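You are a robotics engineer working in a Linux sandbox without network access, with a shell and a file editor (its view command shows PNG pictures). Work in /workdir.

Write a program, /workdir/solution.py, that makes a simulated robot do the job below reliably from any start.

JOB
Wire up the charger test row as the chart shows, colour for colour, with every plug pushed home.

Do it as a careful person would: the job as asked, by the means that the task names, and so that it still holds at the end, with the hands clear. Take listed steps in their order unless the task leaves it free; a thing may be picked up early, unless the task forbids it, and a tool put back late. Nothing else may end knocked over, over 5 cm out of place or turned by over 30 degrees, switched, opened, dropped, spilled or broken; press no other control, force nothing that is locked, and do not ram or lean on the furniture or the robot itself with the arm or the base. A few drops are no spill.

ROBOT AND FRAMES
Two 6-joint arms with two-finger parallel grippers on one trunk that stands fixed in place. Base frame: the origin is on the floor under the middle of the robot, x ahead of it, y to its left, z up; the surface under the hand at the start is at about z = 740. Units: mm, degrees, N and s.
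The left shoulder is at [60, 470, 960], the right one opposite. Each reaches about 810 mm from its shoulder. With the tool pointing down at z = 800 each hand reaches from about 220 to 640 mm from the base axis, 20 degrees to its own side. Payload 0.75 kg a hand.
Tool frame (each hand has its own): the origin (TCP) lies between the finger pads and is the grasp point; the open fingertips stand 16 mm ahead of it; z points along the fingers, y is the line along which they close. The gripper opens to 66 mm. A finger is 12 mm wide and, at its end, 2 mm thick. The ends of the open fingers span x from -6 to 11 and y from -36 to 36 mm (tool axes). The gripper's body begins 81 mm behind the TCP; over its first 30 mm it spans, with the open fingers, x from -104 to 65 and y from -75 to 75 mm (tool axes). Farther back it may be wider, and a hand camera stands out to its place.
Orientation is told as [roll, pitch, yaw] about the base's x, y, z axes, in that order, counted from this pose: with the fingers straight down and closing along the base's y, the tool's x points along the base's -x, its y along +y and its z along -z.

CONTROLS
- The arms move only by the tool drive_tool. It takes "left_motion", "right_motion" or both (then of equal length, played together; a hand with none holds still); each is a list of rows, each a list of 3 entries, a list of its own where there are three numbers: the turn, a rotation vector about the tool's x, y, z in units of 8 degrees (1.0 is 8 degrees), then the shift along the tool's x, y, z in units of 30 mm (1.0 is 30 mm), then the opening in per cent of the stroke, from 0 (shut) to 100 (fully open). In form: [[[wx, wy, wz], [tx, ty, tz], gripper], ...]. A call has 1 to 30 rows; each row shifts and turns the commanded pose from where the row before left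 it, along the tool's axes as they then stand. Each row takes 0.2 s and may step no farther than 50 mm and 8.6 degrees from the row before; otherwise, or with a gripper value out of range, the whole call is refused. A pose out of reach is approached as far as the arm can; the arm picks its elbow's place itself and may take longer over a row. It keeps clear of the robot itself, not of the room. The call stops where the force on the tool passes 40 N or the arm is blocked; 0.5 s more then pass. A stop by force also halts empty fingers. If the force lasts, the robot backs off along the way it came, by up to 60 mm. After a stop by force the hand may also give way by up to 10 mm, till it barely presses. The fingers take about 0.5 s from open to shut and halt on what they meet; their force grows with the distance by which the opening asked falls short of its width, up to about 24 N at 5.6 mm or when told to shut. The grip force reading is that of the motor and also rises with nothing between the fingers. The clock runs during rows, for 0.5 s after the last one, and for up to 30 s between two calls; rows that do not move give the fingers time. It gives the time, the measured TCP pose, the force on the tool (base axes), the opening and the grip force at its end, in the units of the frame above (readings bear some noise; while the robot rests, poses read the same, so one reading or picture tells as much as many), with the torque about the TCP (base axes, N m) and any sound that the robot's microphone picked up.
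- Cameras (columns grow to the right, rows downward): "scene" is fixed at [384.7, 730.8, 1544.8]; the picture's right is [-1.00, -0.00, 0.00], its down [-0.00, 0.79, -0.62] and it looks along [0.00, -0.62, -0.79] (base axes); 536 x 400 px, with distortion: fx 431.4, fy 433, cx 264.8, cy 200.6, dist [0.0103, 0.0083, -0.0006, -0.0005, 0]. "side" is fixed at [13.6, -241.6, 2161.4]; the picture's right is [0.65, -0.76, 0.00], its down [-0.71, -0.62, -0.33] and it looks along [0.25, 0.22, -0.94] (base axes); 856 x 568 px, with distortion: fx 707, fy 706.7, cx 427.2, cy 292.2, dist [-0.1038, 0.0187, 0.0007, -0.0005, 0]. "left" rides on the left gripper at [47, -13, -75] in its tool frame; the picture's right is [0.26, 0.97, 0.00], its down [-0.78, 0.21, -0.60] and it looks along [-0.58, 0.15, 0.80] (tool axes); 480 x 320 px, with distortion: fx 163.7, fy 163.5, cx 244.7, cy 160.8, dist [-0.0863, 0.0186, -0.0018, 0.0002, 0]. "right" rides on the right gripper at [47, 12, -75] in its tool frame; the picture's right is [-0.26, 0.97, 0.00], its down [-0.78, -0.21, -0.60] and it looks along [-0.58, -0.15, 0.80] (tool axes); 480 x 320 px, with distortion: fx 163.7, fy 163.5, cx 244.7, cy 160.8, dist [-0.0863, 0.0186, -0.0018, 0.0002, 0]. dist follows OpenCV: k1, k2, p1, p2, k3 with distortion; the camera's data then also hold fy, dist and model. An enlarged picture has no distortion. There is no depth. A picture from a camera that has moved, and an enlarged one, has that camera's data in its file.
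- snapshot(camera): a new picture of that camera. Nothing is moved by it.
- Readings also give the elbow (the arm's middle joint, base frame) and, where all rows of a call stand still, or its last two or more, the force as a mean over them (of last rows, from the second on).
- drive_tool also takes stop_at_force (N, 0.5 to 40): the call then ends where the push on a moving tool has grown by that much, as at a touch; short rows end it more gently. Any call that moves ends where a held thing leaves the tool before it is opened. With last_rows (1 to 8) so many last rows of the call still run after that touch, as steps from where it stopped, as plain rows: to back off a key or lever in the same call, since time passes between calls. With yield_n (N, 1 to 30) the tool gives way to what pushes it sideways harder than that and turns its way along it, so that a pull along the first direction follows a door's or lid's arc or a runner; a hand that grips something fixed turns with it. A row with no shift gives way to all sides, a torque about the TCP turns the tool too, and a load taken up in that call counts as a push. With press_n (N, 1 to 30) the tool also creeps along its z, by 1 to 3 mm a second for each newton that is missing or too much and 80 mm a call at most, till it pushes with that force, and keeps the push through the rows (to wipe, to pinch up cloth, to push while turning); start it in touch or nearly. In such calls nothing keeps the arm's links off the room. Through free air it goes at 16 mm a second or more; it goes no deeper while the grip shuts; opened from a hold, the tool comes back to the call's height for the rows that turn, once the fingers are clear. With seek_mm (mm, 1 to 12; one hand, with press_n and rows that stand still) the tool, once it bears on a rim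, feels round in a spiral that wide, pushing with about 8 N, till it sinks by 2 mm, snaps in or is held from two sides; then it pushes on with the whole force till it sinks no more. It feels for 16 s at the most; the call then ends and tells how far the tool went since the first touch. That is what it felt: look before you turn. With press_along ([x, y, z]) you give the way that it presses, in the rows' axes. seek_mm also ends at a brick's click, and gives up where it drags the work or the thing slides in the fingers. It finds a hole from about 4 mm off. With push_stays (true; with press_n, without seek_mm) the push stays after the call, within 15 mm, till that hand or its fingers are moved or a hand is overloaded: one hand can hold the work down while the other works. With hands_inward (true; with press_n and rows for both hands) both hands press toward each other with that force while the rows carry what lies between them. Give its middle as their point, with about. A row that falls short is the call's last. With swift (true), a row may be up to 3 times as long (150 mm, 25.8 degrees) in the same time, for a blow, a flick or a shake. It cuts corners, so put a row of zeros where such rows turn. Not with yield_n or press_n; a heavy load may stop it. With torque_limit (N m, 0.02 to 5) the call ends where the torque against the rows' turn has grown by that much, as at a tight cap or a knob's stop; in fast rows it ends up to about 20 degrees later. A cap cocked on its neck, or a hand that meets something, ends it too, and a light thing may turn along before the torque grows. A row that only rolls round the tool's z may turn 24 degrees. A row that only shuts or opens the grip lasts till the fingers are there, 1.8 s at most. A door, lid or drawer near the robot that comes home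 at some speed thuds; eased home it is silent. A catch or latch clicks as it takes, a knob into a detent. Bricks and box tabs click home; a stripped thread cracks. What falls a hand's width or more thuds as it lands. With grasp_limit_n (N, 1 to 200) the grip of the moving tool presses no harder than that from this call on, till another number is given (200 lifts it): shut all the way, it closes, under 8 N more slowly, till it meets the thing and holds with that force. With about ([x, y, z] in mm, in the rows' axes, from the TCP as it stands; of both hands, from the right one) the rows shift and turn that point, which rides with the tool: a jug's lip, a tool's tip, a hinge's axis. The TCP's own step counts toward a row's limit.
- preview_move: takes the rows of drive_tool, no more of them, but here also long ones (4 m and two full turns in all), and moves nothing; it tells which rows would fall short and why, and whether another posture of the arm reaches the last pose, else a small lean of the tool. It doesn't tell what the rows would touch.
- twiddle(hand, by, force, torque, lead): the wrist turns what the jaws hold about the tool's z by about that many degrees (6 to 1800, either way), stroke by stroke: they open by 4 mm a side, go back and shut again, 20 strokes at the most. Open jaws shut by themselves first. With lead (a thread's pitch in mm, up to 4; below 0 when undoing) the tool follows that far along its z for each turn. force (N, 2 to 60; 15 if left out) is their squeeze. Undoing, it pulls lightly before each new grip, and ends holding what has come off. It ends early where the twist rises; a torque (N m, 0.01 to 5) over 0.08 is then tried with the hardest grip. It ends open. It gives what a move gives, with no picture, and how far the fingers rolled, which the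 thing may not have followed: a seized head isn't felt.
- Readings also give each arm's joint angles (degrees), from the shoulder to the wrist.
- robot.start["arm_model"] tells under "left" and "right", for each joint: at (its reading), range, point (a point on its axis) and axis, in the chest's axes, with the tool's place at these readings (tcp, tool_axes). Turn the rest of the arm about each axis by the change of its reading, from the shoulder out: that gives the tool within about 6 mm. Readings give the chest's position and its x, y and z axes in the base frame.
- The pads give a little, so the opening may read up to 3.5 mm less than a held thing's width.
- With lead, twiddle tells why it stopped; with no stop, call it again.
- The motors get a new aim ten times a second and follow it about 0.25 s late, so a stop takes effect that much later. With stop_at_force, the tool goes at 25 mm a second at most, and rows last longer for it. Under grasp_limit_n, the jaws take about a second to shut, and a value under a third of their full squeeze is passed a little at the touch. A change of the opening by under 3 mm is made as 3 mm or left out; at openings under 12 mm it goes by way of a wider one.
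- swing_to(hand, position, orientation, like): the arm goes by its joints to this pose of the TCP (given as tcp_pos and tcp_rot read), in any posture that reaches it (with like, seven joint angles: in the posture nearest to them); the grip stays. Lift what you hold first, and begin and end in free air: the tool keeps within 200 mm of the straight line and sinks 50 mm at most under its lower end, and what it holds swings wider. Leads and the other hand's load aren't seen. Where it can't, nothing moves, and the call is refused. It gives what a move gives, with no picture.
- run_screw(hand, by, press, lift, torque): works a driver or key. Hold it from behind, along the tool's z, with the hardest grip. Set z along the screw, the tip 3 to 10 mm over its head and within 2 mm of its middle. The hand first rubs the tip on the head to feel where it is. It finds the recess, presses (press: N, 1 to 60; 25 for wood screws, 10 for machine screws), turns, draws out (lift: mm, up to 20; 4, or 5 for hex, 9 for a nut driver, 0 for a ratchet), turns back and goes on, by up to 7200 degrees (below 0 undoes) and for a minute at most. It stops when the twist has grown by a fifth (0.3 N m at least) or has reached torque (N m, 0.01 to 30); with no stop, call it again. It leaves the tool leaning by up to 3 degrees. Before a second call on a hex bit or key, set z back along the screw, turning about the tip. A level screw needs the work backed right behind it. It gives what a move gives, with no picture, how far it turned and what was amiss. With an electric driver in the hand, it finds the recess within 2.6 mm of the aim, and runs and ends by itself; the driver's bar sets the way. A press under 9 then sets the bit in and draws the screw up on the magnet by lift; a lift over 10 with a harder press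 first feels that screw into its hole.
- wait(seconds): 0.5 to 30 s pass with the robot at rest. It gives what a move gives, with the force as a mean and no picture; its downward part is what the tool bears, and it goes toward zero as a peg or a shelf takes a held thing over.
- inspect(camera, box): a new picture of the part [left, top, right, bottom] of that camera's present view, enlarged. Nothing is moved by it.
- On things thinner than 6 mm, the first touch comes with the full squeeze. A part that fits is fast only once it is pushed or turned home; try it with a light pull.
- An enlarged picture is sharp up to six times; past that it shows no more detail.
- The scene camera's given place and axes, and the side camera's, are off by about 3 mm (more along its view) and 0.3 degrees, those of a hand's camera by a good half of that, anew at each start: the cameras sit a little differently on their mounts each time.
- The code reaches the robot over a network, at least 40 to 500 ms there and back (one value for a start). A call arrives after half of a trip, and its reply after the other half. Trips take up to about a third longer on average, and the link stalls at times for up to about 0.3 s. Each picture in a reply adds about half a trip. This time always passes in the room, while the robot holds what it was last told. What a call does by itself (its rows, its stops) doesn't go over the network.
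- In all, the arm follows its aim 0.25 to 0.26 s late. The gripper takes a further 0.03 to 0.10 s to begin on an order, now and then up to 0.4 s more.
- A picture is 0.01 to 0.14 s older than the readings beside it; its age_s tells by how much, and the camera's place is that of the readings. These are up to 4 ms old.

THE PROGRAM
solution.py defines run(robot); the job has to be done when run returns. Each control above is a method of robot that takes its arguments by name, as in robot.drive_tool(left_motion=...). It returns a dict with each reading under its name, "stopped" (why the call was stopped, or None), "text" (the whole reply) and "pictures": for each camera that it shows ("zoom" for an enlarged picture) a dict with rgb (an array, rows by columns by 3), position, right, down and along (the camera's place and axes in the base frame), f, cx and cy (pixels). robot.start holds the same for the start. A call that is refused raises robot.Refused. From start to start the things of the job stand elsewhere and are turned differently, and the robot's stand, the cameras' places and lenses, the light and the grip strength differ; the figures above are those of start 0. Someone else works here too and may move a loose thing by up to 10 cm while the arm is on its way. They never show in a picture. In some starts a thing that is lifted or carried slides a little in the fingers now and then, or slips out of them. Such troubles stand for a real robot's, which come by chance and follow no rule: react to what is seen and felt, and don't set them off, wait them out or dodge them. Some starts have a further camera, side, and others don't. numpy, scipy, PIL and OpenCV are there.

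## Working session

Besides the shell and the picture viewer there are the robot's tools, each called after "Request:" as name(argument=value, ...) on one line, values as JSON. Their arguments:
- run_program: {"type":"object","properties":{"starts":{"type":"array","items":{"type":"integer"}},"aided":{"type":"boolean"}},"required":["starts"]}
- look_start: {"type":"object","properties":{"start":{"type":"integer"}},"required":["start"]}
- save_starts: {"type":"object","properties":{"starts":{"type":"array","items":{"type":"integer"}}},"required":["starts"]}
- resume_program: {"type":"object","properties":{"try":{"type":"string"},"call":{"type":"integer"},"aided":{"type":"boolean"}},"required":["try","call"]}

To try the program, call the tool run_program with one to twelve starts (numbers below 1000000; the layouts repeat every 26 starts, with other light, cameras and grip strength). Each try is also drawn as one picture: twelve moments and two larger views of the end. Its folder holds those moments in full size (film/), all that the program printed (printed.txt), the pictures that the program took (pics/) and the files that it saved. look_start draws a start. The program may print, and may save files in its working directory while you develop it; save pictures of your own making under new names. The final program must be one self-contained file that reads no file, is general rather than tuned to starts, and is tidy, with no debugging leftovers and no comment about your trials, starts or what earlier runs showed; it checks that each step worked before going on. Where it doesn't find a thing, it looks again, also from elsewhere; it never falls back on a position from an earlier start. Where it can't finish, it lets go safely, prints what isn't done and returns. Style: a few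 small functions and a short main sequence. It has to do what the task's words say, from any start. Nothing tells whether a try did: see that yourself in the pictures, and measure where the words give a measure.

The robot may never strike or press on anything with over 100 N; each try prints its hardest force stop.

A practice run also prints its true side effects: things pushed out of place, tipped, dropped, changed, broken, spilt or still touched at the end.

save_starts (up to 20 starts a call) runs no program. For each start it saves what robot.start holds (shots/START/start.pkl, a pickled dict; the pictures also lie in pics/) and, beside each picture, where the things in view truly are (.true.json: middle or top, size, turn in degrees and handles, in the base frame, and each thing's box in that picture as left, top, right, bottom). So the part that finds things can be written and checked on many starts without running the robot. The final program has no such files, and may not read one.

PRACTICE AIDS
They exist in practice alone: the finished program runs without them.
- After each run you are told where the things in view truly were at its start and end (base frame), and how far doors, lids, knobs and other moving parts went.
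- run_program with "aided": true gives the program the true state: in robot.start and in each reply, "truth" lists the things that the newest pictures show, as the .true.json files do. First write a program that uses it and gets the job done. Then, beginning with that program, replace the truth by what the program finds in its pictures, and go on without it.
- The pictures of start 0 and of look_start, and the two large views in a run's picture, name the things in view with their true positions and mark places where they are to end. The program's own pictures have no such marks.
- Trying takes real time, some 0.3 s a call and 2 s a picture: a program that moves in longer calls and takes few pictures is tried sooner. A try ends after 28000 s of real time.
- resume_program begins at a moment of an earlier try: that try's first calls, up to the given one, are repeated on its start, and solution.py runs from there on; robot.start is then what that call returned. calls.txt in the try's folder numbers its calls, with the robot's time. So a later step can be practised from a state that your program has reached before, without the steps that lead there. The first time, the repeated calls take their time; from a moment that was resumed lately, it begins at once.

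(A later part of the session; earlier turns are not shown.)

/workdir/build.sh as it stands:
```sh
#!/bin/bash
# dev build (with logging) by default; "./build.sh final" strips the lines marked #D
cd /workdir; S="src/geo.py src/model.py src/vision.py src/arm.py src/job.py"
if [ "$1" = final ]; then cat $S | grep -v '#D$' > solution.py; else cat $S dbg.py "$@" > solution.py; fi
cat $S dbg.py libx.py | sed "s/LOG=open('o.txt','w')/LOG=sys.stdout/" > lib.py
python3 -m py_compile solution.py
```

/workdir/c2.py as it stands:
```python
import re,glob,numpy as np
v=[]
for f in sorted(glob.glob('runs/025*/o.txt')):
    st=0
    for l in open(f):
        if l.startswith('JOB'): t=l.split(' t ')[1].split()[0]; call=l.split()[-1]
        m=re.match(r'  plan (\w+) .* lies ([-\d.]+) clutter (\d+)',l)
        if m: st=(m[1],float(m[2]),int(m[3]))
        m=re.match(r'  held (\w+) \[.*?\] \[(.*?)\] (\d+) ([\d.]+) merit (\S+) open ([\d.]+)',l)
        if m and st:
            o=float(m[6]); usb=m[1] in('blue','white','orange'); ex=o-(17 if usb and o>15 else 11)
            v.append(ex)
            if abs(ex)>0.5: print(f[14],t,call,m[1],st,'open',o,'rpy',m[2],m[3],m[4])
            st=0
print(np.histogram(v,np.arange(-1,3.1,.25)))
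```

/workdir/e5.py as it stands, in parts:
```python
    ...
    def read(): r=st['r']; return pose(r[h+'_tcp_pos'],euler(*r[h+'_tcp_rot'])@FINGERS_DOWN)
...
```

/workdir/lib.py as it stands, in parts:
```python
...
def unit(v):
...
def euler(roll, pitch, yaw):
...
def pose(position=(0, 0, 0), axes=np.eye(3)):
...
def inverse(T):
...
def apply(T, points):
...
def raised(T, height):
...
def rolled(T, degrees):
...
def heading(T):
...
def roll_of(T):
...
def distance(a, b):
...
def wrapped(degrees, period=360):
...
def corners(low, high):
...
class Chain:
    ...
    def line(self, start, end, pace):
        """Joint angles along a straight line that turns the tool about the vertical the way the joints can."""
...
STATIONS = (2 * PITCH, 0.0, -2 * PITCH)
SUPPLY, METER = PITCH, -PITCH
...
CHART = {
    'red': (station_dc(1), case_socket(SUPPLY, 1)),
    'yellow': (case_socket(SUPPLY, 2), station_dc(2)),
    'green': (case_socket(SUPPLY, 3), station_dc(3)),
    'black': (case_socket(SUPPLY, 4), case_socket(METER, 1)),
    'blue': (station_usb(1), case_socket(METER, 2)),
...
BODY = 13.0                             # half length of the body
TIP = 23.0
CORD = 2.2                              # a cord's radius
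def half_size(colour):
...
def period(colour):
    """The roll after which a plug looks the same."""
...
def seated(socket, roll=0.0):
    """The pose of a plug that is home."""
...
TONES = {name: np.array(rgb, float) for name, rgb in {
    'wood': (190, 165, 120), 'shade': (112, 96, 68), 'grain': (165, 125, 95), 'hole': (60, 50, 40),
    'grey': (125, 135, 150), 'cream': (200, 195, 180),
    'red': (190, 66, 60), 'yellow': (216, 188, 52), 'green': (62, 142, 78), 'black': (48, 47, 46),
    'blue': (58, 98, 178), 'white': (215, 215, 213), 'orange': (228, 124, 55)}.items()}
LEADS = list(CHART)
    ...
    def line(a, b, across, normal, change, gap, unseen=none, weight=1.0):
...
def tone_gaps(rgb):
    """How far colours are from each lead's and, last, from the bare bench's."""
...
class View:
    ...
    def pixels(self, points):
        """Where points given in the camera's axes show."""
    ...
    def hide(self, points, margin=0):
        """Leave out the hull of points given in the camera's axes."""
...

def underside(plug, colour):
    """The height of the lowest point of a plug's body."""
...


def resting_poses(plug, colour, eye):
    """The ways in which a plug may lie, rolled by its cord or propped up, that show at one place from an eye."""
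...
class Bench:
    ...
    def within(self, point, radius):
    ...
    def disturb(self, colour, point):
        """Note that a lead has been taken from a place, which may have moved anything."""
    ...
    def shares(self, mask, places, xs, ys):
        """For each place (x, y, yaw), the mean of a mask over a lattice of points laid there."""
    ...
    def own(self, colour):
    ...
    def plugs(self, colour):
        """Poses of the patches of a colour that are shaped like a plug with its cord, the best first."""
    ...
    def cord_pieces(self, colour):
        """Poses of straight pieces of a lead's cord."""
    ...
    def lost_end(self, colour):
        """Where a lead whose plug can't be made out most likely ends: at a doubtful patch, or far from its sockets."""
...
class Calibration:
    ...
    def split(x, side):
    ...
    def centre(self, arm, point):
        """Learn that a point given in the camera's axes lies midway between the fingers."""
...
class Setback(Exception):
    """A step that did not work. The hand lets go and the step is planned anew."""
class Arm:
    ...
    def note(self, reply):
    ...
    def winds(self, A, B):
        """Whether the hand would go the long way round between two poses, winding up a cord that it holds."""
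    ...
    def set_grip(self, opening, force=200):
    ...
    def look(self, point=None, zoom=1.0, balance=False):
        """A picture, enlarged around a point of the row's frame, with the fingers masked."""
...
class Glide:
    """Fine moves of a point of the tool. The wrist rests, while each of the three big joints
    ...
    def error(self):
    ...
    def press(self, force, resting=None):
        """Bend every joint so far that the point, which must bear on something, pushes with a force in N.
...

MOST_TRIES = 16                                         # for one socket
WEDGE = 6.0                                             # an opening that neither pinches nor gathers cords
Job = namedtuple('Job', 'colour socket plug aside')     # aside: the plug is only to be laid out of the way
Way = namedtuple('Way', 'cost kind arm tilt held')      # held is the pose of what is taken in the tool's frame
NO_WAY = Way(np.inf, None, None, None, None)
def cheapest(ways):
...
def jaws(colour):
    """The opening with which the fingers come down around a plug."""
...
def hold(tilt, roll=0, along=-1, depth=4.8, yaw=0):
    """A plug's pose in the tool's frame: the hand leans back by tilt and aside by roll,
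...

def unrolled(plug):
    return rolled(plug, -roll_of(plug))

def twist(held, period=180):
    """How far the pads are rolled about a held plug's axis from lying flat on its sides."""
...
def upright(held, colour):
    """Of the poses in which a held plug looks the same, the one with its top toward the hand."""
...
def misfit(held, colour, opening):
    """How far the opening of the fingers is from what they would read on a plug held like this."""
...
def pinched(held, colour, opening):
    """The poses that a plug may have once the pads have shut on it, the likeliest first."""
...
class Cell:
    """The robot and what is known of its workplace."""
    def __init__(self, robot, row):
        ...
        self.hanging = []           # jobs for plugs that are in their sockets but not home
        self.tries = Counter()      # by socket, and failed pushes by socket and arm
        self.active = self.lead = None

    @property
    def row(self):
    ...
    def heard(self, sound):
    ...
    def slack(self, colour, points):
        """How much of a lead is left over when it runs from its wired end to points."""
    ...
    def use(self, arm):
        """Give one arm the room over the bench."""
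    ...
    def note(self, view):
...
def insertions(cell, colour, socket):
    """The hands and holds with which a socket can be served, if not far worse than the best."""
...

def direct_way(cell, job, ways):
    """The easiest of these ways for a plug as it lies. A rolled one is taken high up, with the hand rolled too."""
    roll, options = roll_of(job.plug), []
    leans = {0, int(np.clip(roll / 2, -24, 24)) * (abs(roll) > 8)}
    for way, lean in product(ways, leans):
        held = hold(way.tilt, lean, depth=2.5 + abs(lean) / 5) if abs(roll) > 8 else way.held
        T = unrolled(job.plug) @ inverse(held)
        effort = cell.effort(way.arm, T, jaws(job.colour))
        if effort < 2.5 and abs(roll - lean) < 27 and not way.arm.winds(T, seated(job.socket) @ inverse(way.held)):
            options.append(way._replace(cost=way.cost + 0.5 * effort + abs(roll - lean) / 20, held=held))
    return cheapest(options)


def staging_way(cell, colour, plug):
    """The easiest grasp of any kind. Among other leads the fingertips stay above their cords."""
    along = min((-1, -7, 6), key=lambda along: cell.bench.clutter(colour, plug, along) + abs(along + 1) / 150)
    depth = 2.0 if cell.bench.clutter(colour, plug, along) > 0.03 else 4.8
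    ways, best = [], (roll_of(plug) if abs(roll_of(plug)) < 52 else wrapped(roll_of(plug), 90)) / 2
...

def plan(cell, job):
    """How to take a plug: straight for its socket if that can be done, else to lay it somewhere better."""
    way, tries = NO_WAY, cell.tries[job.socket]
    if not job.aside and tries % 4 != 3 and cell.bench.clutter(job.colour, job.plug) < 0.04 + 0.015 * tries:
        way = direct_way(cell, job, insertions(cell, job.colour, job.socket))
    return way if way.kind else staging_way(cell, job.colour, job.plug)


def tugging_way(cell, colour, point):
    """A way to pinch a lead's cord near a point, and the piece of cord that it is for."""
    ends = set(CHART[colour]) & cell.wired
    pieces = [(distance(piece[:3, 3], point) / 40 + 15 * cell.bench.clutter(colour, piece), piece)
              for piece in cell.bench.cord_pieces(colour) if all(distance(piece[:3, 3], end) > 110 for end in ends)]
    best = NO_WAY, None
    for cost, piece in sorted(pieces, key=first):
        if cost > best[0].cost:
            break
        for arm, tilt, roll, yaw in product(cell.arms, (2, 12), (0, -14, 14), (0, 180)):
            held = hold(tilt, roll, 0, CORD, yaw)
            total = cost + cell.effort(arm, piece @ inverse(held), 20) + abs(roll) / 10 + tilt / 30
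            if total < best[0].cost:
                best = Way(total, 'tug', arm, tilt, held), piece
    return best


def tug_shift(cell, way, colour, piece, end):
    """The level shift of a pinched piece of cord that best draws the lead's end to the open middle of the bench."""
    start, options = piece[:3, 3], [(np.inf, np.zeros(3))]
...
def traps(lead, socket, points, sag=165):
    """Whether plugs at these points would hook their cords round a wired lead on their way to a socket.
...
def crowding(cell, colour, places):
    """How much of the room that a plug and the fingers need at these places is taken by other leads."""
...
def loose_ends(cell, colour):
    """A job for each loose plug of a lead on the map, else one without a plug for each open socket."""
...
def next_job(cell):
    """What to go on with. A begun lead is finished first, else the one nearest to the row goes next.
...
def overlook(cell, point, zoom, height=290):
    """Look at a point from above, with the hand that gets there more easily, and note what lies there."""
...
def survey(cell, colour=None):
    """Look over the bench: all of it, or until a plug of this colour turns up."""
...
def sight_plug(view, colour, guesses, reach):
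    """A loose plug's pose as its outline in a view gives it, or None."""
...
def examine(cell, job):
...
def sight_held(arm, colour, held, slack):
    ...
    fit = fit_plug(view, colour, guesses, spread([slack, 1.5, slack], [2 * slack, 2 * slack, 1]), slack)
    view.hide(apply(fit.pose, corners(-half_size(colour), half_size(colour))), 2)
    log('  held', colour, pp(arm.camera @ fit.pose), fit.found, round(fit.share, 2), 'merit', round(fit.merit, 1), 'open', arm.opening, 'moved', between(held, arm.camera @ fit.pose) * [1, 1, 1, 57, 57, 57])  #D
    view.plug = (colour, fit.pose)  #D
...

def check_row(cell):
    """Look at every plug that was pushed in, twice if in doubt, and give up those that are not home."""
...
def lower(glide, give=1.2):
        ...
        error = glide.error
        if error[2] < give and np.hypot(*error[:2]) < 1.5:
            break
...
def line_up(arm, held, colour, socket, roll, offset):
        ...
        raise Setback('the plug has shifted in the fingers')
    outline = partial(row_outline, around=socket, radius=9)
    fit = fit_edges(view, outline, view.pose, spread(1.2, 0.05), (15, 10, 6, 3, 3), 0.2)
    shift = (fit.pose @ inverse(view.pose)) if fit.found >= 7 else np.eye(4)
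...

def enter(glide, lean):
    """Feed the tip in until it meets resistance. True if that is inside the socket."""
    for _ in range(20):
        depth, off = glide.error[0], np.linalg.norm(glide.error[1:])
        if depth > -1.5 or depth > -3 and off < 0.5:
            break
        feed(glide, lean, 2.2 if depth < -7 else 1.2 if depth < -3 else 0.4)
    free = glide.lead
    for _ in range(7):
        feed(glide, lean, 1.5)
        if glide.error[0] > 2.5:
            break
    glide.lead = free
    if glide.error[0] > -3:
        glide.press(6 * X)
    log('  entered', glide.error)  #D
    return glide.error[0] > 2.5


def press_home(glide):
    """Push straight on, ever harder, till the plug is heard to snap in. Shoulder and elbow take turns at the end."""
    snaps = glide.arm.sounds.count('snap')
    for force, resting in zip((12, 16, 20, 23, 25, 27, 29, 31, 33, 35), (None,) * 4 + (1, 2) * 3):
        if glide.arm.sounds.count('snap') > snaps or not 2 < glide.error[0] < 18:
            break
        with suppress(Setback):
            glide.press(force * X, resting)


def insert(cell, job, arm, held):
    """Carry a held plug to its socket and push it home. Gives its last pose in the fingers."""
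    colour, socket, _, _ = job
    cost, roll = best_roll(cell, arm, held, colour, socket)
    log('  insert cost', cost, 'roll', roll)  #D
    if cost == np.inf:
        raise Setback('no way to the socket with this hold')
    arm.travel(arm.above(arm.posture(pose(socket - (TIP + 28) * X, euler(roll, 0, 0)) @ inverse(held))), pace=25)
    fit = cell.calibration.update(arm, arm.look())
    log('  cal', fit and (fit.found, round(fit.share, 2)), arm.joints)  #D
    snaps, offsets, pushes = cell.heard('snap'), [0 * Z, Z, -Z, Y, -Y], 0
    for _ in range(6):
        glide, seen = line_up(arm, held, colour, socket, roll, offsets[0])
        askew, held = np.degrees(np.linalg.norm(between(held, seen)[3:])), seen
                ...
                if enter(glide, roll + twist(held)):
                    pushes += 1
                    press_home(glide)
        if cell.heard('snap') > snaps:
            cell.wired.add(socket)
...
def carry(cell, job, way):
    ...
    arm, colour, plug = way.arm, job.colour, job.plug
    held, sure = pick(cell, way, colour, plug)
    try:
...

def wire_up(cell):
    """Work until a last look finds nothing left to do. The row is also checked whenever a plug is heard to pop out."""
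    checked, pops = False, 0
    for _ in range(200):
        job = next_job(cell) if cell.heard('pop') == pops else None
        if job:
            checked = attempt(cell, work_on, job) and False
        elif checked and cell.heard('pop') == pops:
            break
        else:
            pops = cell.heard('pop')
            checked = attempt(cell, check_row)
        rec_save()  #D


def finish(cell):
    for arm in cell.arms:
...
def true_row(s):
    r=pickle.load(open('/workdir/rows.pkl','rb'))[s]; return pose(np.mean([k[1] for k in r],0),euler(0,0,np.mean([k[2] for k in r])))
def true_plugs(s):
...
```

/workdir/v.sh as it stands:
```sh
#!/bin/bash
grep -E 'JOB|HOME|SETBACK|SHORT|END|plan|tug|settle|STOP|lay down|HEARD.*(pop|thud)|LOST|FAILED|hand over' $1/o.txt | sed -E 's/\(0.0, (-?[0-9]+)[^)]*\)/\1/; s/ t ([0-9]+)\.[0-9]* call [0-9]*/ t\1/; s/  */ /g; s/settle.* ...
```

```bash
cd /workdir && cp -r src old/src_025 && python3 - <<'E'
import re
def sub(path, old, new):
    s=open(path).read()
    assert s.count(old)==1,(path,old[:60],s.count(old))
    open(path,'w').write(s.replace(old,new))
def fn(path, name, new, indent=''):
    s=open(path).read()
    m=re.search(r'^%sdef %s\(.*?(?=^\n%s(?:def |class |# ---|@|[A-Z_]+ =)|^\n\n(?:def |class |# ---|@|[A-Z_]+ =)|\Z)'%(indent,name,indent) if indent else r'^def %s\(.*?(?=^\n\n\S|\Z)'%name,s,re.S|re.M)
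    assert m,name
    open(path,'w').write(s[:m.start()]+new.lstrip('\n')+s[m.end():])
open('ed.py','w').write('''import re
def sub(path, old, new):
    s=open(path).read()
    assert s.count(old)==1,(path,old[:60],s.count(old))
    open(path,'w').write(s.replace(old,new))
def fn(path, name, new):
    s=open(path).read()
    ms=list(re.finditer(r'^( *)def %s\\('%name,s,re.M)); assert len(ms)==1,(name,len(ms))
    m=ms[0]; e=re.compile(r'\\n+(?= {0,%d}\\S)'%len(m[1])).search(s,m.end())
    end=e.start() if e else len(s.rstrip('\\n'))
    open(path,'w').write(s[:m.start()]+new.strip('\\n')+s[end:])
J,V,A,M,G=('src/'+x+'.py' for x in 'job vision arm model geo'.split())
''')
E
python3 - <<'E'
import sys; sys.path.insert(0,'/workdir')
from ed import *
fn(V,'clutter','''
    def share(self, mask, T, xs, ys):
        return self.shares(mask, (*T[:2, 3], heading(T)), xs, ys)[0]

    def clutter(self, colour, plug, along=0.0):
        """The share of the fingers' way to a plug that other leads and its own cord take up."""
        xs, width = along + np.linspace(-8, 8, 9), half_size(colour)[1] + 10
        return (self.share(self.foreign(colour), plug, xs, np.linspace(-width, width, 23))
                + self.share(self.own(colour), plug, xs, (-width, 2 - width, width - 2, width)) / 4)

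    def cover(self, colour, plug):
        """The share of a plug and its strain relief that other leads lie on."""
        ys = np.linspace(-1, 1, 9) * (half_size(colour)[1] - 1.5)
        return self.share(self.foreign(colour), plug, np.linspace(-20, 10, 16), ys)

    def neighbours(self, colour, plug):
        """The other leads that come close to a plug."""
        near = self.cells[self.within(apply(plug, -8 * X), 26) & (self.foreign(colour) > 0)]
        return [other for label, other in enumerate(LEADS) if (near == label).sum() > 8]
''')
sub(V,'''def underside(plug, colour):''','''def rides_on(view, plug, colour, other):
    """Whether another lead shows at a lifted plug, too thick to be lying on the bench and longer than a glint."""
    scale, half = view.f / plug[2, 3], half_size(colour) + [0, 4, 2]
    near = np.zeros(view.clear.shape, np.uint8)
    cv2.fillConvexPoly(near, cv2.convexHull(np.int32(view.pixels(apply(plug, corners(-half - 10 * X, half - 4 * X))))), 1)
    mask = np.uint8((tone_gaps(view.rgb).argmin(0) == LEADS.index(other)) & (view.clear > 0))
    disc = cv2.getStructuringElement(cv2.MORPH_ELLIPSE, (max(1, int(1.6 * CORD * scale)),) * 2)
    count, parts = cv2.connectedComponents(cv2.morphologyEx(mask, cv2.MORPH_OPEN, disc))
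    inside, outside = (np.bincount(parts[near == k], minlength=count)[1:] / scale ** 2 for k in (1, 0))
    log('  rides', other, inside, outside)  #D
    return inside[outside > 5].sum() > 30


def underside(plug, colour):''')
sub(J,"MOST_TRIES = 16 ","MOST_TRIES = 26 ")
sub(J,'''        self.tries = Counter()      # by socket, and failed pushes by socket and arm
''','''        self.tries = Counter()      # by socket, and failed pushes by socket and arm
        self.fumbles = Counter()    # failed picks in a row, by socket
        self.tugs, self.reseats = Counter(), Counter()
''')
fn(J,'direct_way','''
def direct_way(cell, job, ways):
    """The easiest of these ways for a plug as it lies. A rolled one is taken high up, with the hand rolled too."""
    roll, options = roll_of(job.plug), []
    leans = {0, int(np.clip(roll / 2, -24, 24)) * (abs(roll) > 8)}
    shallow = abs(roll) > 8 or cell.bench.clutter(job.colour, job.plug) > 0.02
    for way, lean in product(ways, leans):
        held = hold(way.tilt, lean, depth=2.5 + abs(lean) / 5) if shallow else way.held
        T = unrolled(job.plug) @ inverse(held)
        effort = cell.effort(way.arm, T, jaws(job.colour))
        if effort < 2.5 and abs(roll - lean) < 27 and not way.arm.winds(T, seated(job.socket) @ inverse(way.held)):
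            options.append(way._replace(cost=way.cost + 0.5 * effort + abs(roll - lean) / 20, held=held))
    return cheapest(options)
''')
sub(J,"cell.bench.clutter(colour, plug, along) > 0.03 else 4.8","cell.bench.clutter(colour, plug, along) > 0.02 else 4.8")
fn(J,'plan','''
def plan(cell, job):
    """How to take a plug: straight for its socket if that can be done, else to lay it somewhere better."""
    clear = cell.bench.clutter(job.colour, job.plug) < 0.04 + 0.025 * cell.tries[job.socket]
    way = NO_WAY
    if clear and not job.aside and cell.fumbles[job.socket] % 4 < 2:
        way = direct_way(cell, job, insertions(cell, job.colour, job.socket))
    return way if way.kind else staging_way(cell, job.colour, job.plug)


def may_tug(cell, job):
    return job.plug[2, 3] < 22 and cell.tugs[job.socket] < 2 + cell.tries[job.socket] // 4


def is_buried(cell, job):
    """Whether a plug lies under another lead, or has proved too hard to take where it is."""
    patience = 0 if cell.bench.neighbours(job.colour, job.plug) else 2
    return cell.bench.cover(job.colour, job.plug) > 0.07 or cell.fumbles[job.socket] > patience
''')
fn(J,'tugging_way','''
def tugging_way(cell, colour, point):
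    """A way to pinch a lead's cord near a point, where no other lies, and the piece of cord that it is for."""
    ends, foreign, pieces = set(CHART[colour]) & cell.wired, cell.bench.foreign(colour), []
    for piece in cell.bench.cord_pieces(colour):
        near, far = (cell.bench.share(foreign, piece, *np.outer(size, np.linspace(-1, 1, 19))) for size in ((9, 11), (22, 18)))
        if near < 0.02 and all(distance(piece[:3, 3], end) > 110 for end in ends):
            pieces.append((distance(piece[:3, 3], point) / 40 + 8 * far, piece))
    best = NO_WAY, None
    for cost, piece in sorted(pieces, key=first):
        if cost > best[0].cost:
            break
        for arm, tilt, roll, yaw in product(cell.arms, (2, 12), (0, -14, 14), (0, 180)):
            held = hold(tilt, roll, 0, CORD, yaw)
            total = cost + cell.effort(arm, piece @ inverse(held), PINCH) + abs(roll) / 10 + tilt / 30
            if total < best[0].cost:
                best = Way(total, 'tug', arm, tilt, held), piece
    return best
''')
fn(J,'tug_shift','''
def trailed(start, goals, end):
    """Where a plug comes to lie (x, y, yaw) when its cord is drawn straight from a start to each of these goals."""
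    trail, ends = distance(start[:2], end[:2]), np.tile(end[:2], (len(goals), 1))
    for pinch in np.linspace(start[:2], goals[:, :2], 12):
        ahead = unit(ends - pinch)
        ends = pinch + ahead * np.minimum(trail, np.linalg.norm(ends - pinch, axis=1, keepdims=True))
    return np.c_[ends, np.degrees(np.arctan2(ahead[:, 1], ahead[:, 0]))]


def tug_shift(cell, job, way, piece, end):
    """The level shift of a pinched piece of cord that best draws the lead's end to an open place."""
    start, colour = piece[:3, 3], job.colour
    shifts = np.array([length * euler(0, 0, angle) @ X for length, angle in product(range(40, 161, 20), range(0, 360, 15))])
    places = trailed(start, start + shifts, end)
    drawn = np.linalg.norm(places[:, :2] - end[:2], axis=1)
    paths = np.linspace(np.r_[start[:2], 0], np.c_[(start + shifts)[:, :2], places[:, 2]], 10)
    crossed = np.mean([crowding(cell, colour, path) for path in paths], axis=0)
    costs = (25 * crowding(cell, colour, places) + 8 * crossed + np.linalg.norm(shifts, axis=1) / 200
             + np.maximum(0, 45 - drawn) / 8 + np.maximum(0, abs(places[:, 0] + 160) - 50) / 20
             + abs(places[:, 1] - job.socket[1]) / 400 + 2 * sum(traps(lead, job.socket, places) for lead in LEADS))
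    allowed = (abs(start[0] + shifts[:, 0] + 170) < 100) & (cell.slack(colour, start + shifts) > distance(start, end) + 20)
    options = [(np.inf, np.zeros(3))]
    for cost, shift in sorted(zip(costs[allowed], shifts[allowed]), key=first):
        if cost < min(options, key=first)[0]:
            options.append((cost + cell.effort(way.arm, pose(shift + 10 * Z) @ piece @ inverse(way.held), PINCH) / 2, shift))
    return min(options, key=first)[1]
''')
sub(J,"Job = namedtuple(","PINCH = 16.0                                            # the opening with which the fingers come down around a cord\nJob = namedtuple(")
sub(J,"    view.hide(apply(fit.pose, corners(-half_size(colour), half_size(colour))), 2)\n","")
sub(J,"    outline = partial(row_outline, around=socket, radius=9)\n","    view.hide(apply(inverse(arm.camera) @ seen, corners(-half_size(colour), half_size(colour))), 2)\n    outline = partial(row_outline, around=socket, radius=9)\n")
fn(J,'is_home','''
def is_home(cell, socket, plug):
    return plug is not None and plug[0, 3] > -BODY - (1.2 if cell.reseats[socket] < 2 else 2.0)
''')
fn(J,'check_row','''
def check_plug(cell, view, colour, socket):
    """See that a plug is home, with a closer look if in doubt, and else take it off the list of those that are."""
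    if is_home(cell, socket, sight_seated(view, colour, socket)):
        return
    plug = sight_seated(overlook(cell, socket - 14 * X, 4, height=170), colour, socket)
    if not is_home(cell, socket, plug):
        log('LOST', colour, socket, plug is not None and round(plug[0, 3] + BODY, 1))  #D
        cell.wired.remove(socket)
        cell.bench.disturb(colour, np.array(socket))
        if plug is not None and cell.tries[socket] < MOST_TRIES:
            cell.hanging.append(Job(colour, socket, rolled(unrolled(plug), wrapped(roll_of(plug), 90)), False))


def check_row(cell):
    """Look at every plug that was pushed in, box by box."""
    for middle in sorted((*STATIONS, SUPPLY, METER), reverse=cell.active.side == 'left'):
        ends = [(colour, end) for colour in LEADS for end in set(CHART[colour]) & cell.wired if abs(end[1] - middle) < 70]
        if ends:
            view = overlook(cell, np.mean([end for _, end in ends], axis=0) - 22 * X, 2.2, height=200)
            rec_view(cell.active, view, ('check', ends))  #D
            for colour, socket in ends:
                check_plug(cell, view, colour, socket)
    return True
''')
sub(J,"np.hypot(*error[:2]) < 1.5:","np.hypot(*error[:2]) < 2.5:")
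fn(J,'lift','''
def lift(arm, held, colour, neighbours=()):
    """Lift a gripped plug. Gives its pose in the tool's frame, and whether that is sure.
    If one of its neighbours comes up with it, it is put back."""
    start = arm.tool
    arm.shift(25 * Z, 50 * Z - 20 * (start @ held)[:3, 0])
    if arm.opening < 7:
        raise Setback('the fingers are empty')
    view, seen = sight_held(arm, colour, held, 2.5)
    show(view, 'lifted_' + colour, plug=view.plug)  #D
    sighted = inverse(arm.camera) @ (held if seen is None else seen)
    if any(rides_on(view, sighted, colour, other) for other in neighbours):
        lower(Glide(arm, held[:3, 3], start, 14 * Z), give=2)
        raise Setback('another lead has come up with the plug')
    if seen is None or misfit(seen, colour, arm.opening) > 1.8:
        return pinched(held, colour, arm.opening)[0], False
    arm.calibration.centre(arm, sighted[:3, 3])
    return upright(arm.camera @ sighted, colour), True
''')
fn(J,'pick','''
def grasp(cell, way, colour, plug):
    """Come down around a plug, as a last look shows it, and grip it. Gives the glide and the hold."""
    arm = cell.use(way.arm)
    dive(arm, unrolled(plug) @ inverse(way.held), jaws(colour))
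    view = arm.look(plug[:3, 3], 3.5)
    seen = sight_plug(view, colour, [(plug, -2), *resting_poses(plug, colour, view.pose[:3, 3])], 3)
    if seen is None or abs(wrapped(roll_of(seen) - roll_of(plug), period(colour))) > 30:
        raise Setback('the plug is not as it was')
    pitch = -np.degrees(np.arcsin(seen[2, 0]))
    goals = [pose(seen[:3, 3], euler(0, share * pitch, heading(seen))) @ inverse(way.held) for share in (1, 0.5, 0)]
    goal = next((T for T in goals if cell.effort(arm, T, jaws(colour), margin=2) < 3.5), goals[-1])
    glide = Glide(arm, 10 * Z, goal, 15 * Z)
    if lower(glide) > 6:
        raise Setback('something is under the fingers')
    arm.set_grip(0)
    return glide, inverse(arm.tool) @ seen


def pick(cell, job, way):
    """Take a plug up from the bench or out of a socket. Gives its pose in the tool's frame, and whether that is sure."""
    colour, socket, plug, _ = job
    neighbours = cell.bench.neighbours(colour, plug) if may_tug(cell, job) else ()
    cell.fumbles[socket] += 1
    _, held = grasp(cell, way, colour, plug)
    cell.bench.disturb(colour, plug[:3, 3])
    if is_in_socket(plug):
        way.arm.shift(-22 * X, pace=5)
    held, sure = lift(way.arm, held, colour, neighbours)
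    cell.fumbles[socket] = 0
    return held, sure
''')
sub(J,"def unrolled(plug):",'''def is_in_socket(plug):
    return plug[2, 3] > 22 and plug[0, 3] > -TIP - 3


def unrolled(plug):''')
sub(J,"return job.plug[2, 3] < 22 and cell.tugs","return not is_in_socket(job.plug) and cell.tugs")
fn(J,'tug','''
def tug(cell, job, end, point):
    """Draw a lead's end to an open place by its cord, taking that near a point. False if no piece of it is free."""
    colour = job.colour
    cell.tugs[job.socket] += 1
    way, piece = tugging_way(cell, colour, point)
    if way.kind:
        look_closely(cell, way, piece)
        way, piece = tugging_way(cell, colour, piece[:3, 3])
    if not way.kind:
        log('  no tug')  #D
        return False
    arm, shift = cell.use(way.arm), tug_shift(cell, job, way, piece, end)
    log('  tug', colour, pp(piece), way.arm.side, way.cost, 'by', shift); showmap(cell)  #D
    lower(dive(arm, raised(piece, -2.5) @ inverse(way.held), PINCH), give=0)
    arm.set_grip(0)
    log('  opening', arm.opening); show(arm.look(piece[:3, 3], 3), 'pinch')  #D
    cell.bench.disturb(colour, end)
    if not 0.3 < arm.opening < 4.5:
        raise Setback('the fingers have not got one cord')
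    arm.shift(20 * Z, shift + 20 * Z, shift + 10 * Z)
    let_go(arm, PINCH)
    cell.fumbles[job.socket] = 0
    overlook(cell, np.r_[trailed(piece[:3, 3], piece[None, :3, 3] + shift, end)[0, :2], 0], 1.7)
    return True
''')
fn(J,'enter','''
def enter(glide, lean):
    """Centre the tip before the socket and feed it in until it meets resistance. True if that is inside."""
    for step in range(22):
        depth, off = glide.error[0], np.linalg.norm(glide.error[1:])
        if depth > -3.2 and off < 0.3 + 0.04 * step:
            break
        feed(glide, lean, np.interp(depth, (-7, -4, -2, 0), (2.2, 1.2, 0, -1)))
    free = glide.lead
    for _ in range(7):
        feed(glide, lean, 1.5)
        if glide.error[0] > 2.5:
            break
    glide.lead = free
    if glide.error[0] > -3:
        glide.press(6 * X)
    log('  entered', glide.error)  #D
    return glide.error[0] > 2.5
''')
fn(J,'press_home','''
def press_home(glide):
    """Push straight on, ever harder, till the plug is heard to snap in. Shoulder and elbow take turns at the end.
    False if the tip turns out to be caught on the socket's rim."""
    snaps = glide.arm.sounds.count('snap')
    for force, resting in zip((12, 16, 20, 23, 25, 27, 29, 31, 33, 35), (None,) * 4 + (1, 2) * 3):
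        if glide.arm.sounds.count('snap') > snaps or glide.error[0] > 18:
            break
        if glide.error[0] < (2 if force < 20 else 4.3):
            return False
        with suppress(Setback):
            glide.press(force * X, resting)
    return True


def reseat(cell, job, way):
    """Grip a plug that has come part way out of its socket and push it in again."""
    glide, held = grasp(cell, way, job.colour, job.plug)
    glide.point, glide.target, glide.lead = apply(held, TIP * X), np.array(job.socket), np.zeros(3)
    press_home(glide)
    log('RESEATED', job.colour, job.socket)  #D
    let_go(way.arm, jaws(job.colour) - 2)
''')
sub(J,'''                    pushes += 1
                    press_home(glide)
''','''                    pushes += press_home(glide)
''')
sub(J,"held, sure = pick(cell, way, colour, plug)","held, sure = pick(cell, job, way)")
fn(J,'work_on','''
def look_for(cell, job):
    """Search for a plug that is not on the map, and draw its lead out if it doesn't show."""
    survey(cell, job.colour)
    if not cell.bench.plugs(job.colour):
        cell.tries[job.socket] += 1
        end = cell.bench.lost_end(job.colour)
        if not tug(cell, job, end, end):
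            cell.bench.disturb(job.colour, end)


def work_on(cell, job):
    """Bring a plug one step nearer to being home in its socket."""
    colour, socket, plug, _ = job
    log('JOB', colour, socket, plug is not None and pp(plug), 'ASIDE' * job.aside, 'try', cell.tries[socket], 't', max(a.reply['time'] for a in cell.arms), 'call', REC['n'])  #D
    if plug is None:
        return look_for(cell, job)
    plug = plug if is_in_socket(plug) else examine(cell, job)
    if plug is None:
        return
    job = job._replace(plug=plug)
    way = plan(cell, job)
    log('  plan', way.kind, way.arm and way.arm.side, round(way.cost, 2), way.kind and (way.tilt, round(twist(way.held))), 'lies', rpyof(job.plug)[0], 'clutter', round(100 * cell.bench.clutter(colour, job.plug)), round(100 * cell.bench.cover(colour, job.plug)))  #D
    cell.tries[socket] += 1
    if is_in_socket(plug):
        cell.reseats[socket] += 1
        if cell.reseats[socket] % 3 or not way.kind:
            cell.wired.add(socket)
            return way.kind and reseat(cell, job, way)
    elif not way.kind or may_tug(cell, job) and is_buried(cell, job):
        if tug(cell, job, plug[:3, 3], apply(plug, -55 * X)) or not way.kind:
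            return
    if way.kind == 'stage':
        prepare_spot(cell, job, way)
    carry(cell, job, way)
''')
fn(J,'wire_up','''
def wire_up(cell):
    """Work until a last look finds nothing left to do. The row is also checked whenever a plug is heard to pop out."""
    checked, pops = False, 0
    for _ in range(300):
        job = next_job(cell) if cell.heard('pop') == pops else None
        if job:
            checked = False
            attempt(cell, work_on, job)
        elif checked and cell.heard('pop') == pops:
            break
        else:
            pops = cell.heard('pop')
            checked = attempt(cell, check_row)
        rec_save()  #D
''')
E
sed -i "s/LOST|FAILED|hand over/LOST|FAILED|RESEATED|no tug/; s/s\/HOME \[a-z\]\* -?\[0-9\]\*\/HOME\//s\/(HOME|RESEATED) [a-z]* -?[0-9]*\/\\\\1\//" v.sh
./build.sh && cat > t7.py <<'E'
from lib import *
class R: pass
for s in (1,4):
    r=R(); r.start=pickle.load(open(f'shots/{s}/start.pkl','rb'))
    Vs=load_views(f'runs/025_start{s}'); cell=Cell(r,Vs[0].rec['row'])
    for V in Vs:
        if V.rec['tag'][0]!='survey': break
        cell.note(V)
    im=mapimage(cell.bench); b=cell.bench; px=lambda q:tuple(int(v) for v in ((b.CORNER[:2]-q[:2])[::-1]/b.CELL))
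    t=time.time(); j=next_job(cell); print(j[:2],j.aside,time.time()-t)
    for c in LEADS:
        for j in loose_ends(cell,c):
            t=time.time(); w=plan(cell,j); t1=time.time()-t
            w2,piece=tugging_way(cell,c,apply(j.plug,-55*X)); sh=tug_shift(cell,j,w2,piece,j.plug[:3,3]); e=trailed(piece[:3,3],piece[None,:3,3]+sh,j.plug[:3,3])[0]
            print(c,j.socket[1],w.kind,'cl %.0f cov %.0f'%(100*b.clutter(c,j.plug),100*b.cover(c,j.plug)),b.neighbours(c,j.plug),sh,'%.1f %.1f'%(t1,time.time()-t-t1))
            if b.neighbours(c,j.plug):
                col=tuple(map(float,TONES[c][::-1])); cv2.arrowedLine(im,px(piece[:3,3]),px(piece[:3,3]+sh),(255,255,0),1,tipLength=.1); cv2.circle(im,px(e),5,col,2); cv2.line(im,px(e),px(piece[:3,3]+sh),col,1)
    cv2.imwrite(f'cc/t{s}.png',im)
E
python3 t7.py; python3 mont.py m.png 1 1616 564 cc/t1.png cc/t4.png
```

```text
('blue', (0.0, -139.5, 33.9)) True 0.06928515434265137
red 346.0 insert cl 0 cov 0 ['white'] [-100.    0.    0.] 0.0 0.0
red 219.5 insert cl 0 cov 0 [] [  0. 140.   0.] 0.0 0.0
yellow 27.0 insert cl 0 cov 0 [] [42.43 42.43  0.  ] 0.0 0.0
yellow 179.5 stage cl 15 cov 0 ['black', 'blue'] [-56.57 -56.57   0.  ] 0.0 0.0
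green -292.0 insert cl 0 cov 0 [] [-30.    51.96   0.  ] 0.0 0.1
green 139.5 insert cl 0 cov 0 [] [ -0. -60.   0.] 0.0 0.1
black -99.5 insert cl 0 cov 0 ['blue'] [30.   51.96  0.  ] 0.0 0.1
black 99.5 insert cl 0 cov 1 ['white'] [-96.59 -25.88   0.  ] 0.0 0.1
blue 292.0 insert cl 0 cov 0 [] [-15.53 -57.96   0.  ] 0.0 0.1
blue -139.5 stage cl 5 cov 0 ['yellow', 'black', 'white'] [56.57 56.57  0.  ] 0.0 0.1
white -27.0 insert cl 0 cov 0 [] [-113.14  113.14    0.  ] 0.0 0.0
white -179.5 stage cl 11 cov 0 ['black', 'blue'] [-40.    69.28   0.  ] 0.0 0.0
orange -346.0 stage cl 0 cov 0 [] [-113.14 -113.14    0.  ] 0.0 0.0
orange -219.5 insert cl 0 cov 0 ['white'] [ -41.41 -154.55    0.  ] 0.0 0.0
('red', (0.0, 219.5, 33.9)) True 0.054563045501708984
red 219.5 stage cl 0 cov 0 [] [-41.41 154.55   0.  ] 0.0 0.1
red 346.0 insert cl 3 cov 0 ['white'] [-135.23   36.23    0.  ] 0.0 0.0
yellow 27.0 insert cl 0 cov 0 [] [-51.96  30.     0.  ] 0.0 0.0
yellow 179.5 stage cl 0 cov 0 [] [  0. 100.   0.] 0.0 0.0
green 139.5 insert cl 0 cov 0 ['white'] [-115.91   31.06    0.  ] 0.0 0.1
green -292.0 insert cl 0 cov 0 ['yellow'] [  -0. -160.    0.] 0.0 0.1
black -99.5 stage cl 0 cov 0 [] [-96.59  25.88   0.  ] 0.0 0.1
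black 99.5 stage cl 0 cov 0 [] [ 86.6 -50.    0. ] 0.0 0.1
blue 292.0 insert cl 0 cov 1 [] [ 15.53 -57.96   0.  ] 0.0 0.0
blue -139.5 stage cl 3 cov 0 ['black'] [ 98.99 -98.99   0.  ] 0.0 0.1
white -27.0 stage cl 0 cov 0 [] [-115.91  -31.06    0.  ] 0.0 0.0
white -179.5 stage cl 0 cov 0 ['green'] [-42.43  42.43   0.  ] 0.0 0.0
orange -219.5 stage cl 10 cov 2 ['green'] [-115.91   31.06    0.  ] 0.0 0.0
orange -346.0 insert cl 3 cov 0 ['yellow'] [50.  86.6  0. ] 0.0 0.0
```

View /workdir/m.png

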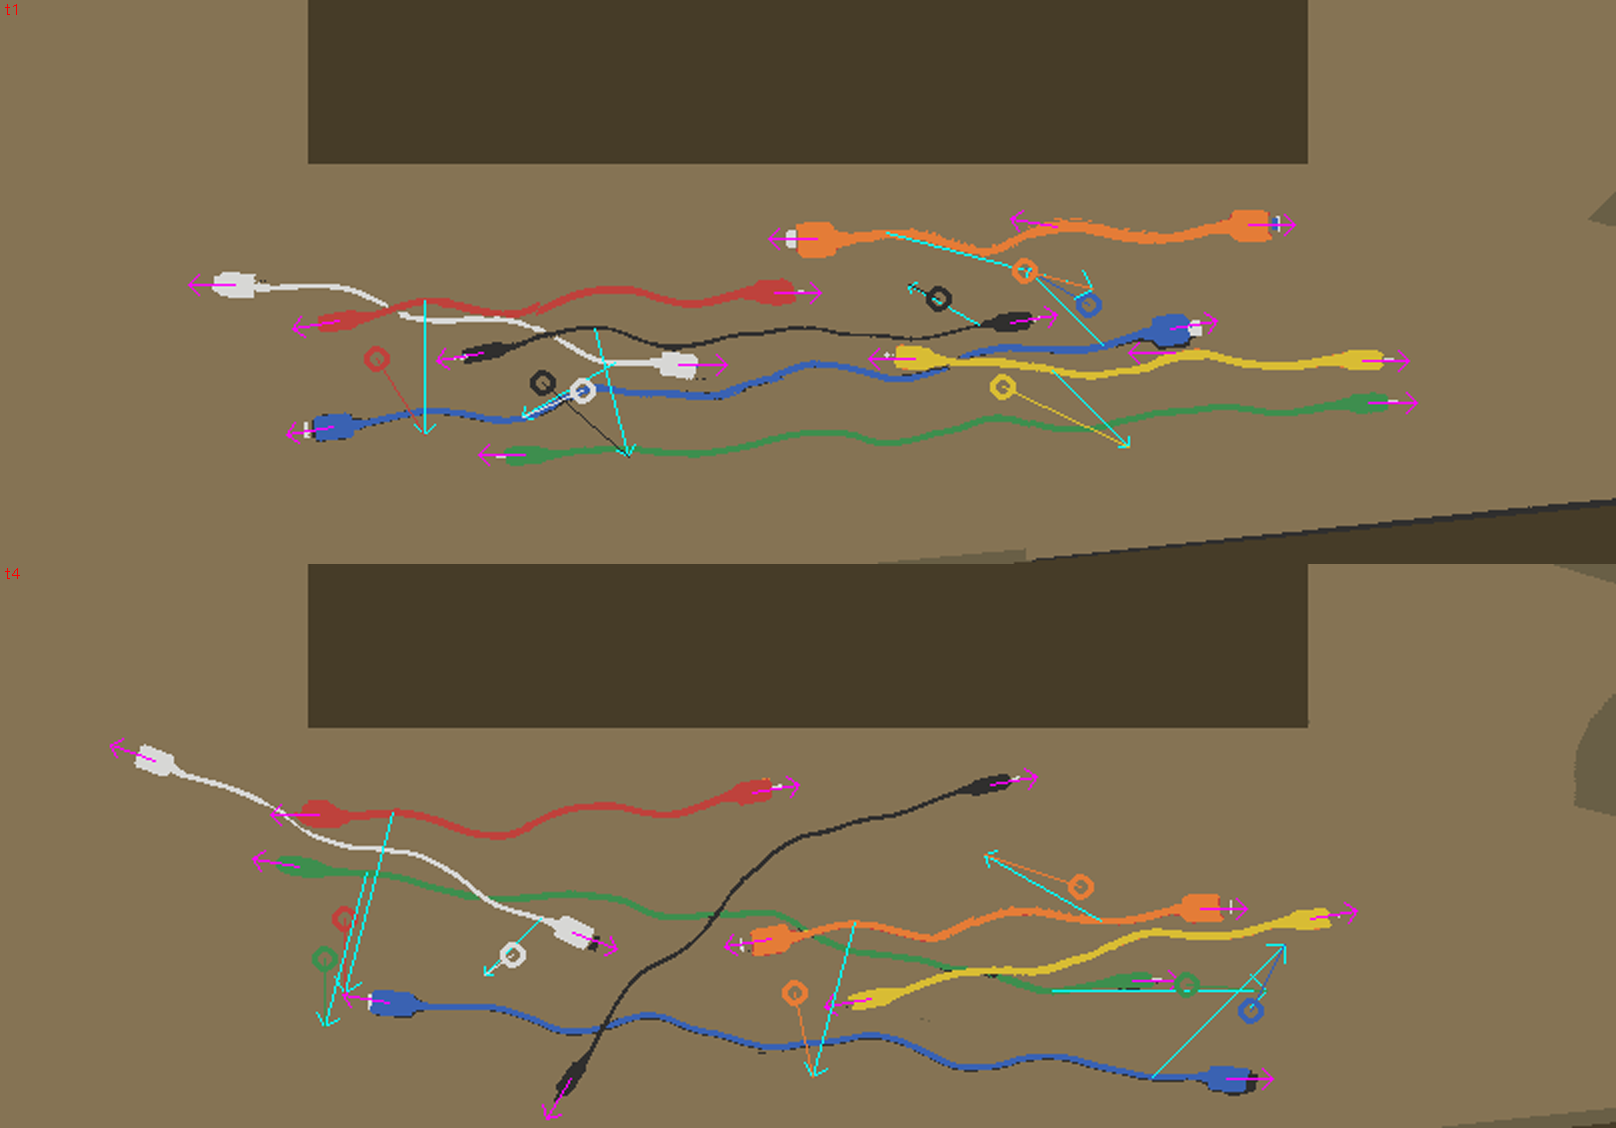

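```bash
cd /workdir && python3 - <<'E'
from ed import *
fn(V,'neighbours','''
    def neighbours(self, colour, plug):
        """The other leads that come close to a plug."""
        foreign, lattice = self.foreign(colour), (np.linspace(-34, 8, 22), np.linspace(-20, 20, 21))
        return [other for other in LEADS if self.share(foreign * self.own(other), plug, *lattice) > 0.008]
''')
fn(J,'tug_shift','''
def tug_shift(cell, job, way, piece, end):
    """The level shift of a pinched piece of cord that best draws the lead's end to an open place."""
    start, colour = piece[:3, 3], job.colour
    shifts = np.array([size * euler(0, 0, angle) @ X for size, angle in product(range(40, 161, 20), range(0, 360, 15))])
    goals = start + shifts
    places = trailed(start, goals, end)
    drawn = np.linalg.norm(places[:, :2] - end[:2], axis=1)
    swing = wrapped(places[:, 2] - np.degrees(np.arctan2(*(end - start)[1::-1])))
    path = np.linspace(np.r_[start[:2], 0], np.c_[goals[:, :2], places[:, 2]], 10)
    crossed = np.mean([crowding(cell, colour, step) for step in path], axis=0)
    costs = (25 * crowding(cell, colour, places) + (8 * crossed + 0.3) * np.linalg.norm(shifts, axis=1) / 60
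             + np.maximum(0, 45 - drawn) / 8 + np.maximum(0, abs(places[:, 0] + 160) - 50) / 20 + (swing / 70) ** 2
             + abs(places[:, 1] - job.socket[1]) / 400 + 2 * sum(traps(lead, job.socket, places) for lead in LEADS))
    allowed = (abs(goals[:, 0] + 170) < 100) & (cell.slack(colour, goals) > distance(start, end) + 20)
    best = np.inf, np.zeros(3)
    for cost, shift in sorted(zip(costs[allowed], shifts[allowed]), key=first):
        if cost < best[0]:
            effort = cell.effort(way.arm, pose(shift + 10 * Z) @ piece @ inverse(way.held), PINCH)
            best = min(best, (cost + effort / 2, shift), key=first)
    return best[1]
''')
E
./build.sh && python3 t7.py | cut -c1-100 | head -8
```

```text
('blue', (0.0, -139.5, 33.9)) True 0.06389951705932617
red 346.0 insert cl 0 cov 0 ['white'] [ -0. -60.   0.] 0.0 0.0
red 219.5 insert cl 0 cov 0 [] [  0. 140.   0.] 0.0 0.0
yellow 27.0 insert cl 0 cov 0 [] [30.   51.96  0.  ] 0.0 0.0
yellow 179.5 stage cl 15 cov 0 ['black', 'blue'] [-56.57 -56.57   0.  ] 0.0 0.0
green -292.0 insert cl 0 cov 0 [] [-30.    51.96   0.  ] 0.0 0.1
green 139.5 insert cl 0 cov 0 [] [ -0. -60.   0.] 0.0 0.0
black -99.5 insert cl 0 cov 0 ['blue'] [30.   51.96  0.  ] 0.0 0.1
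```

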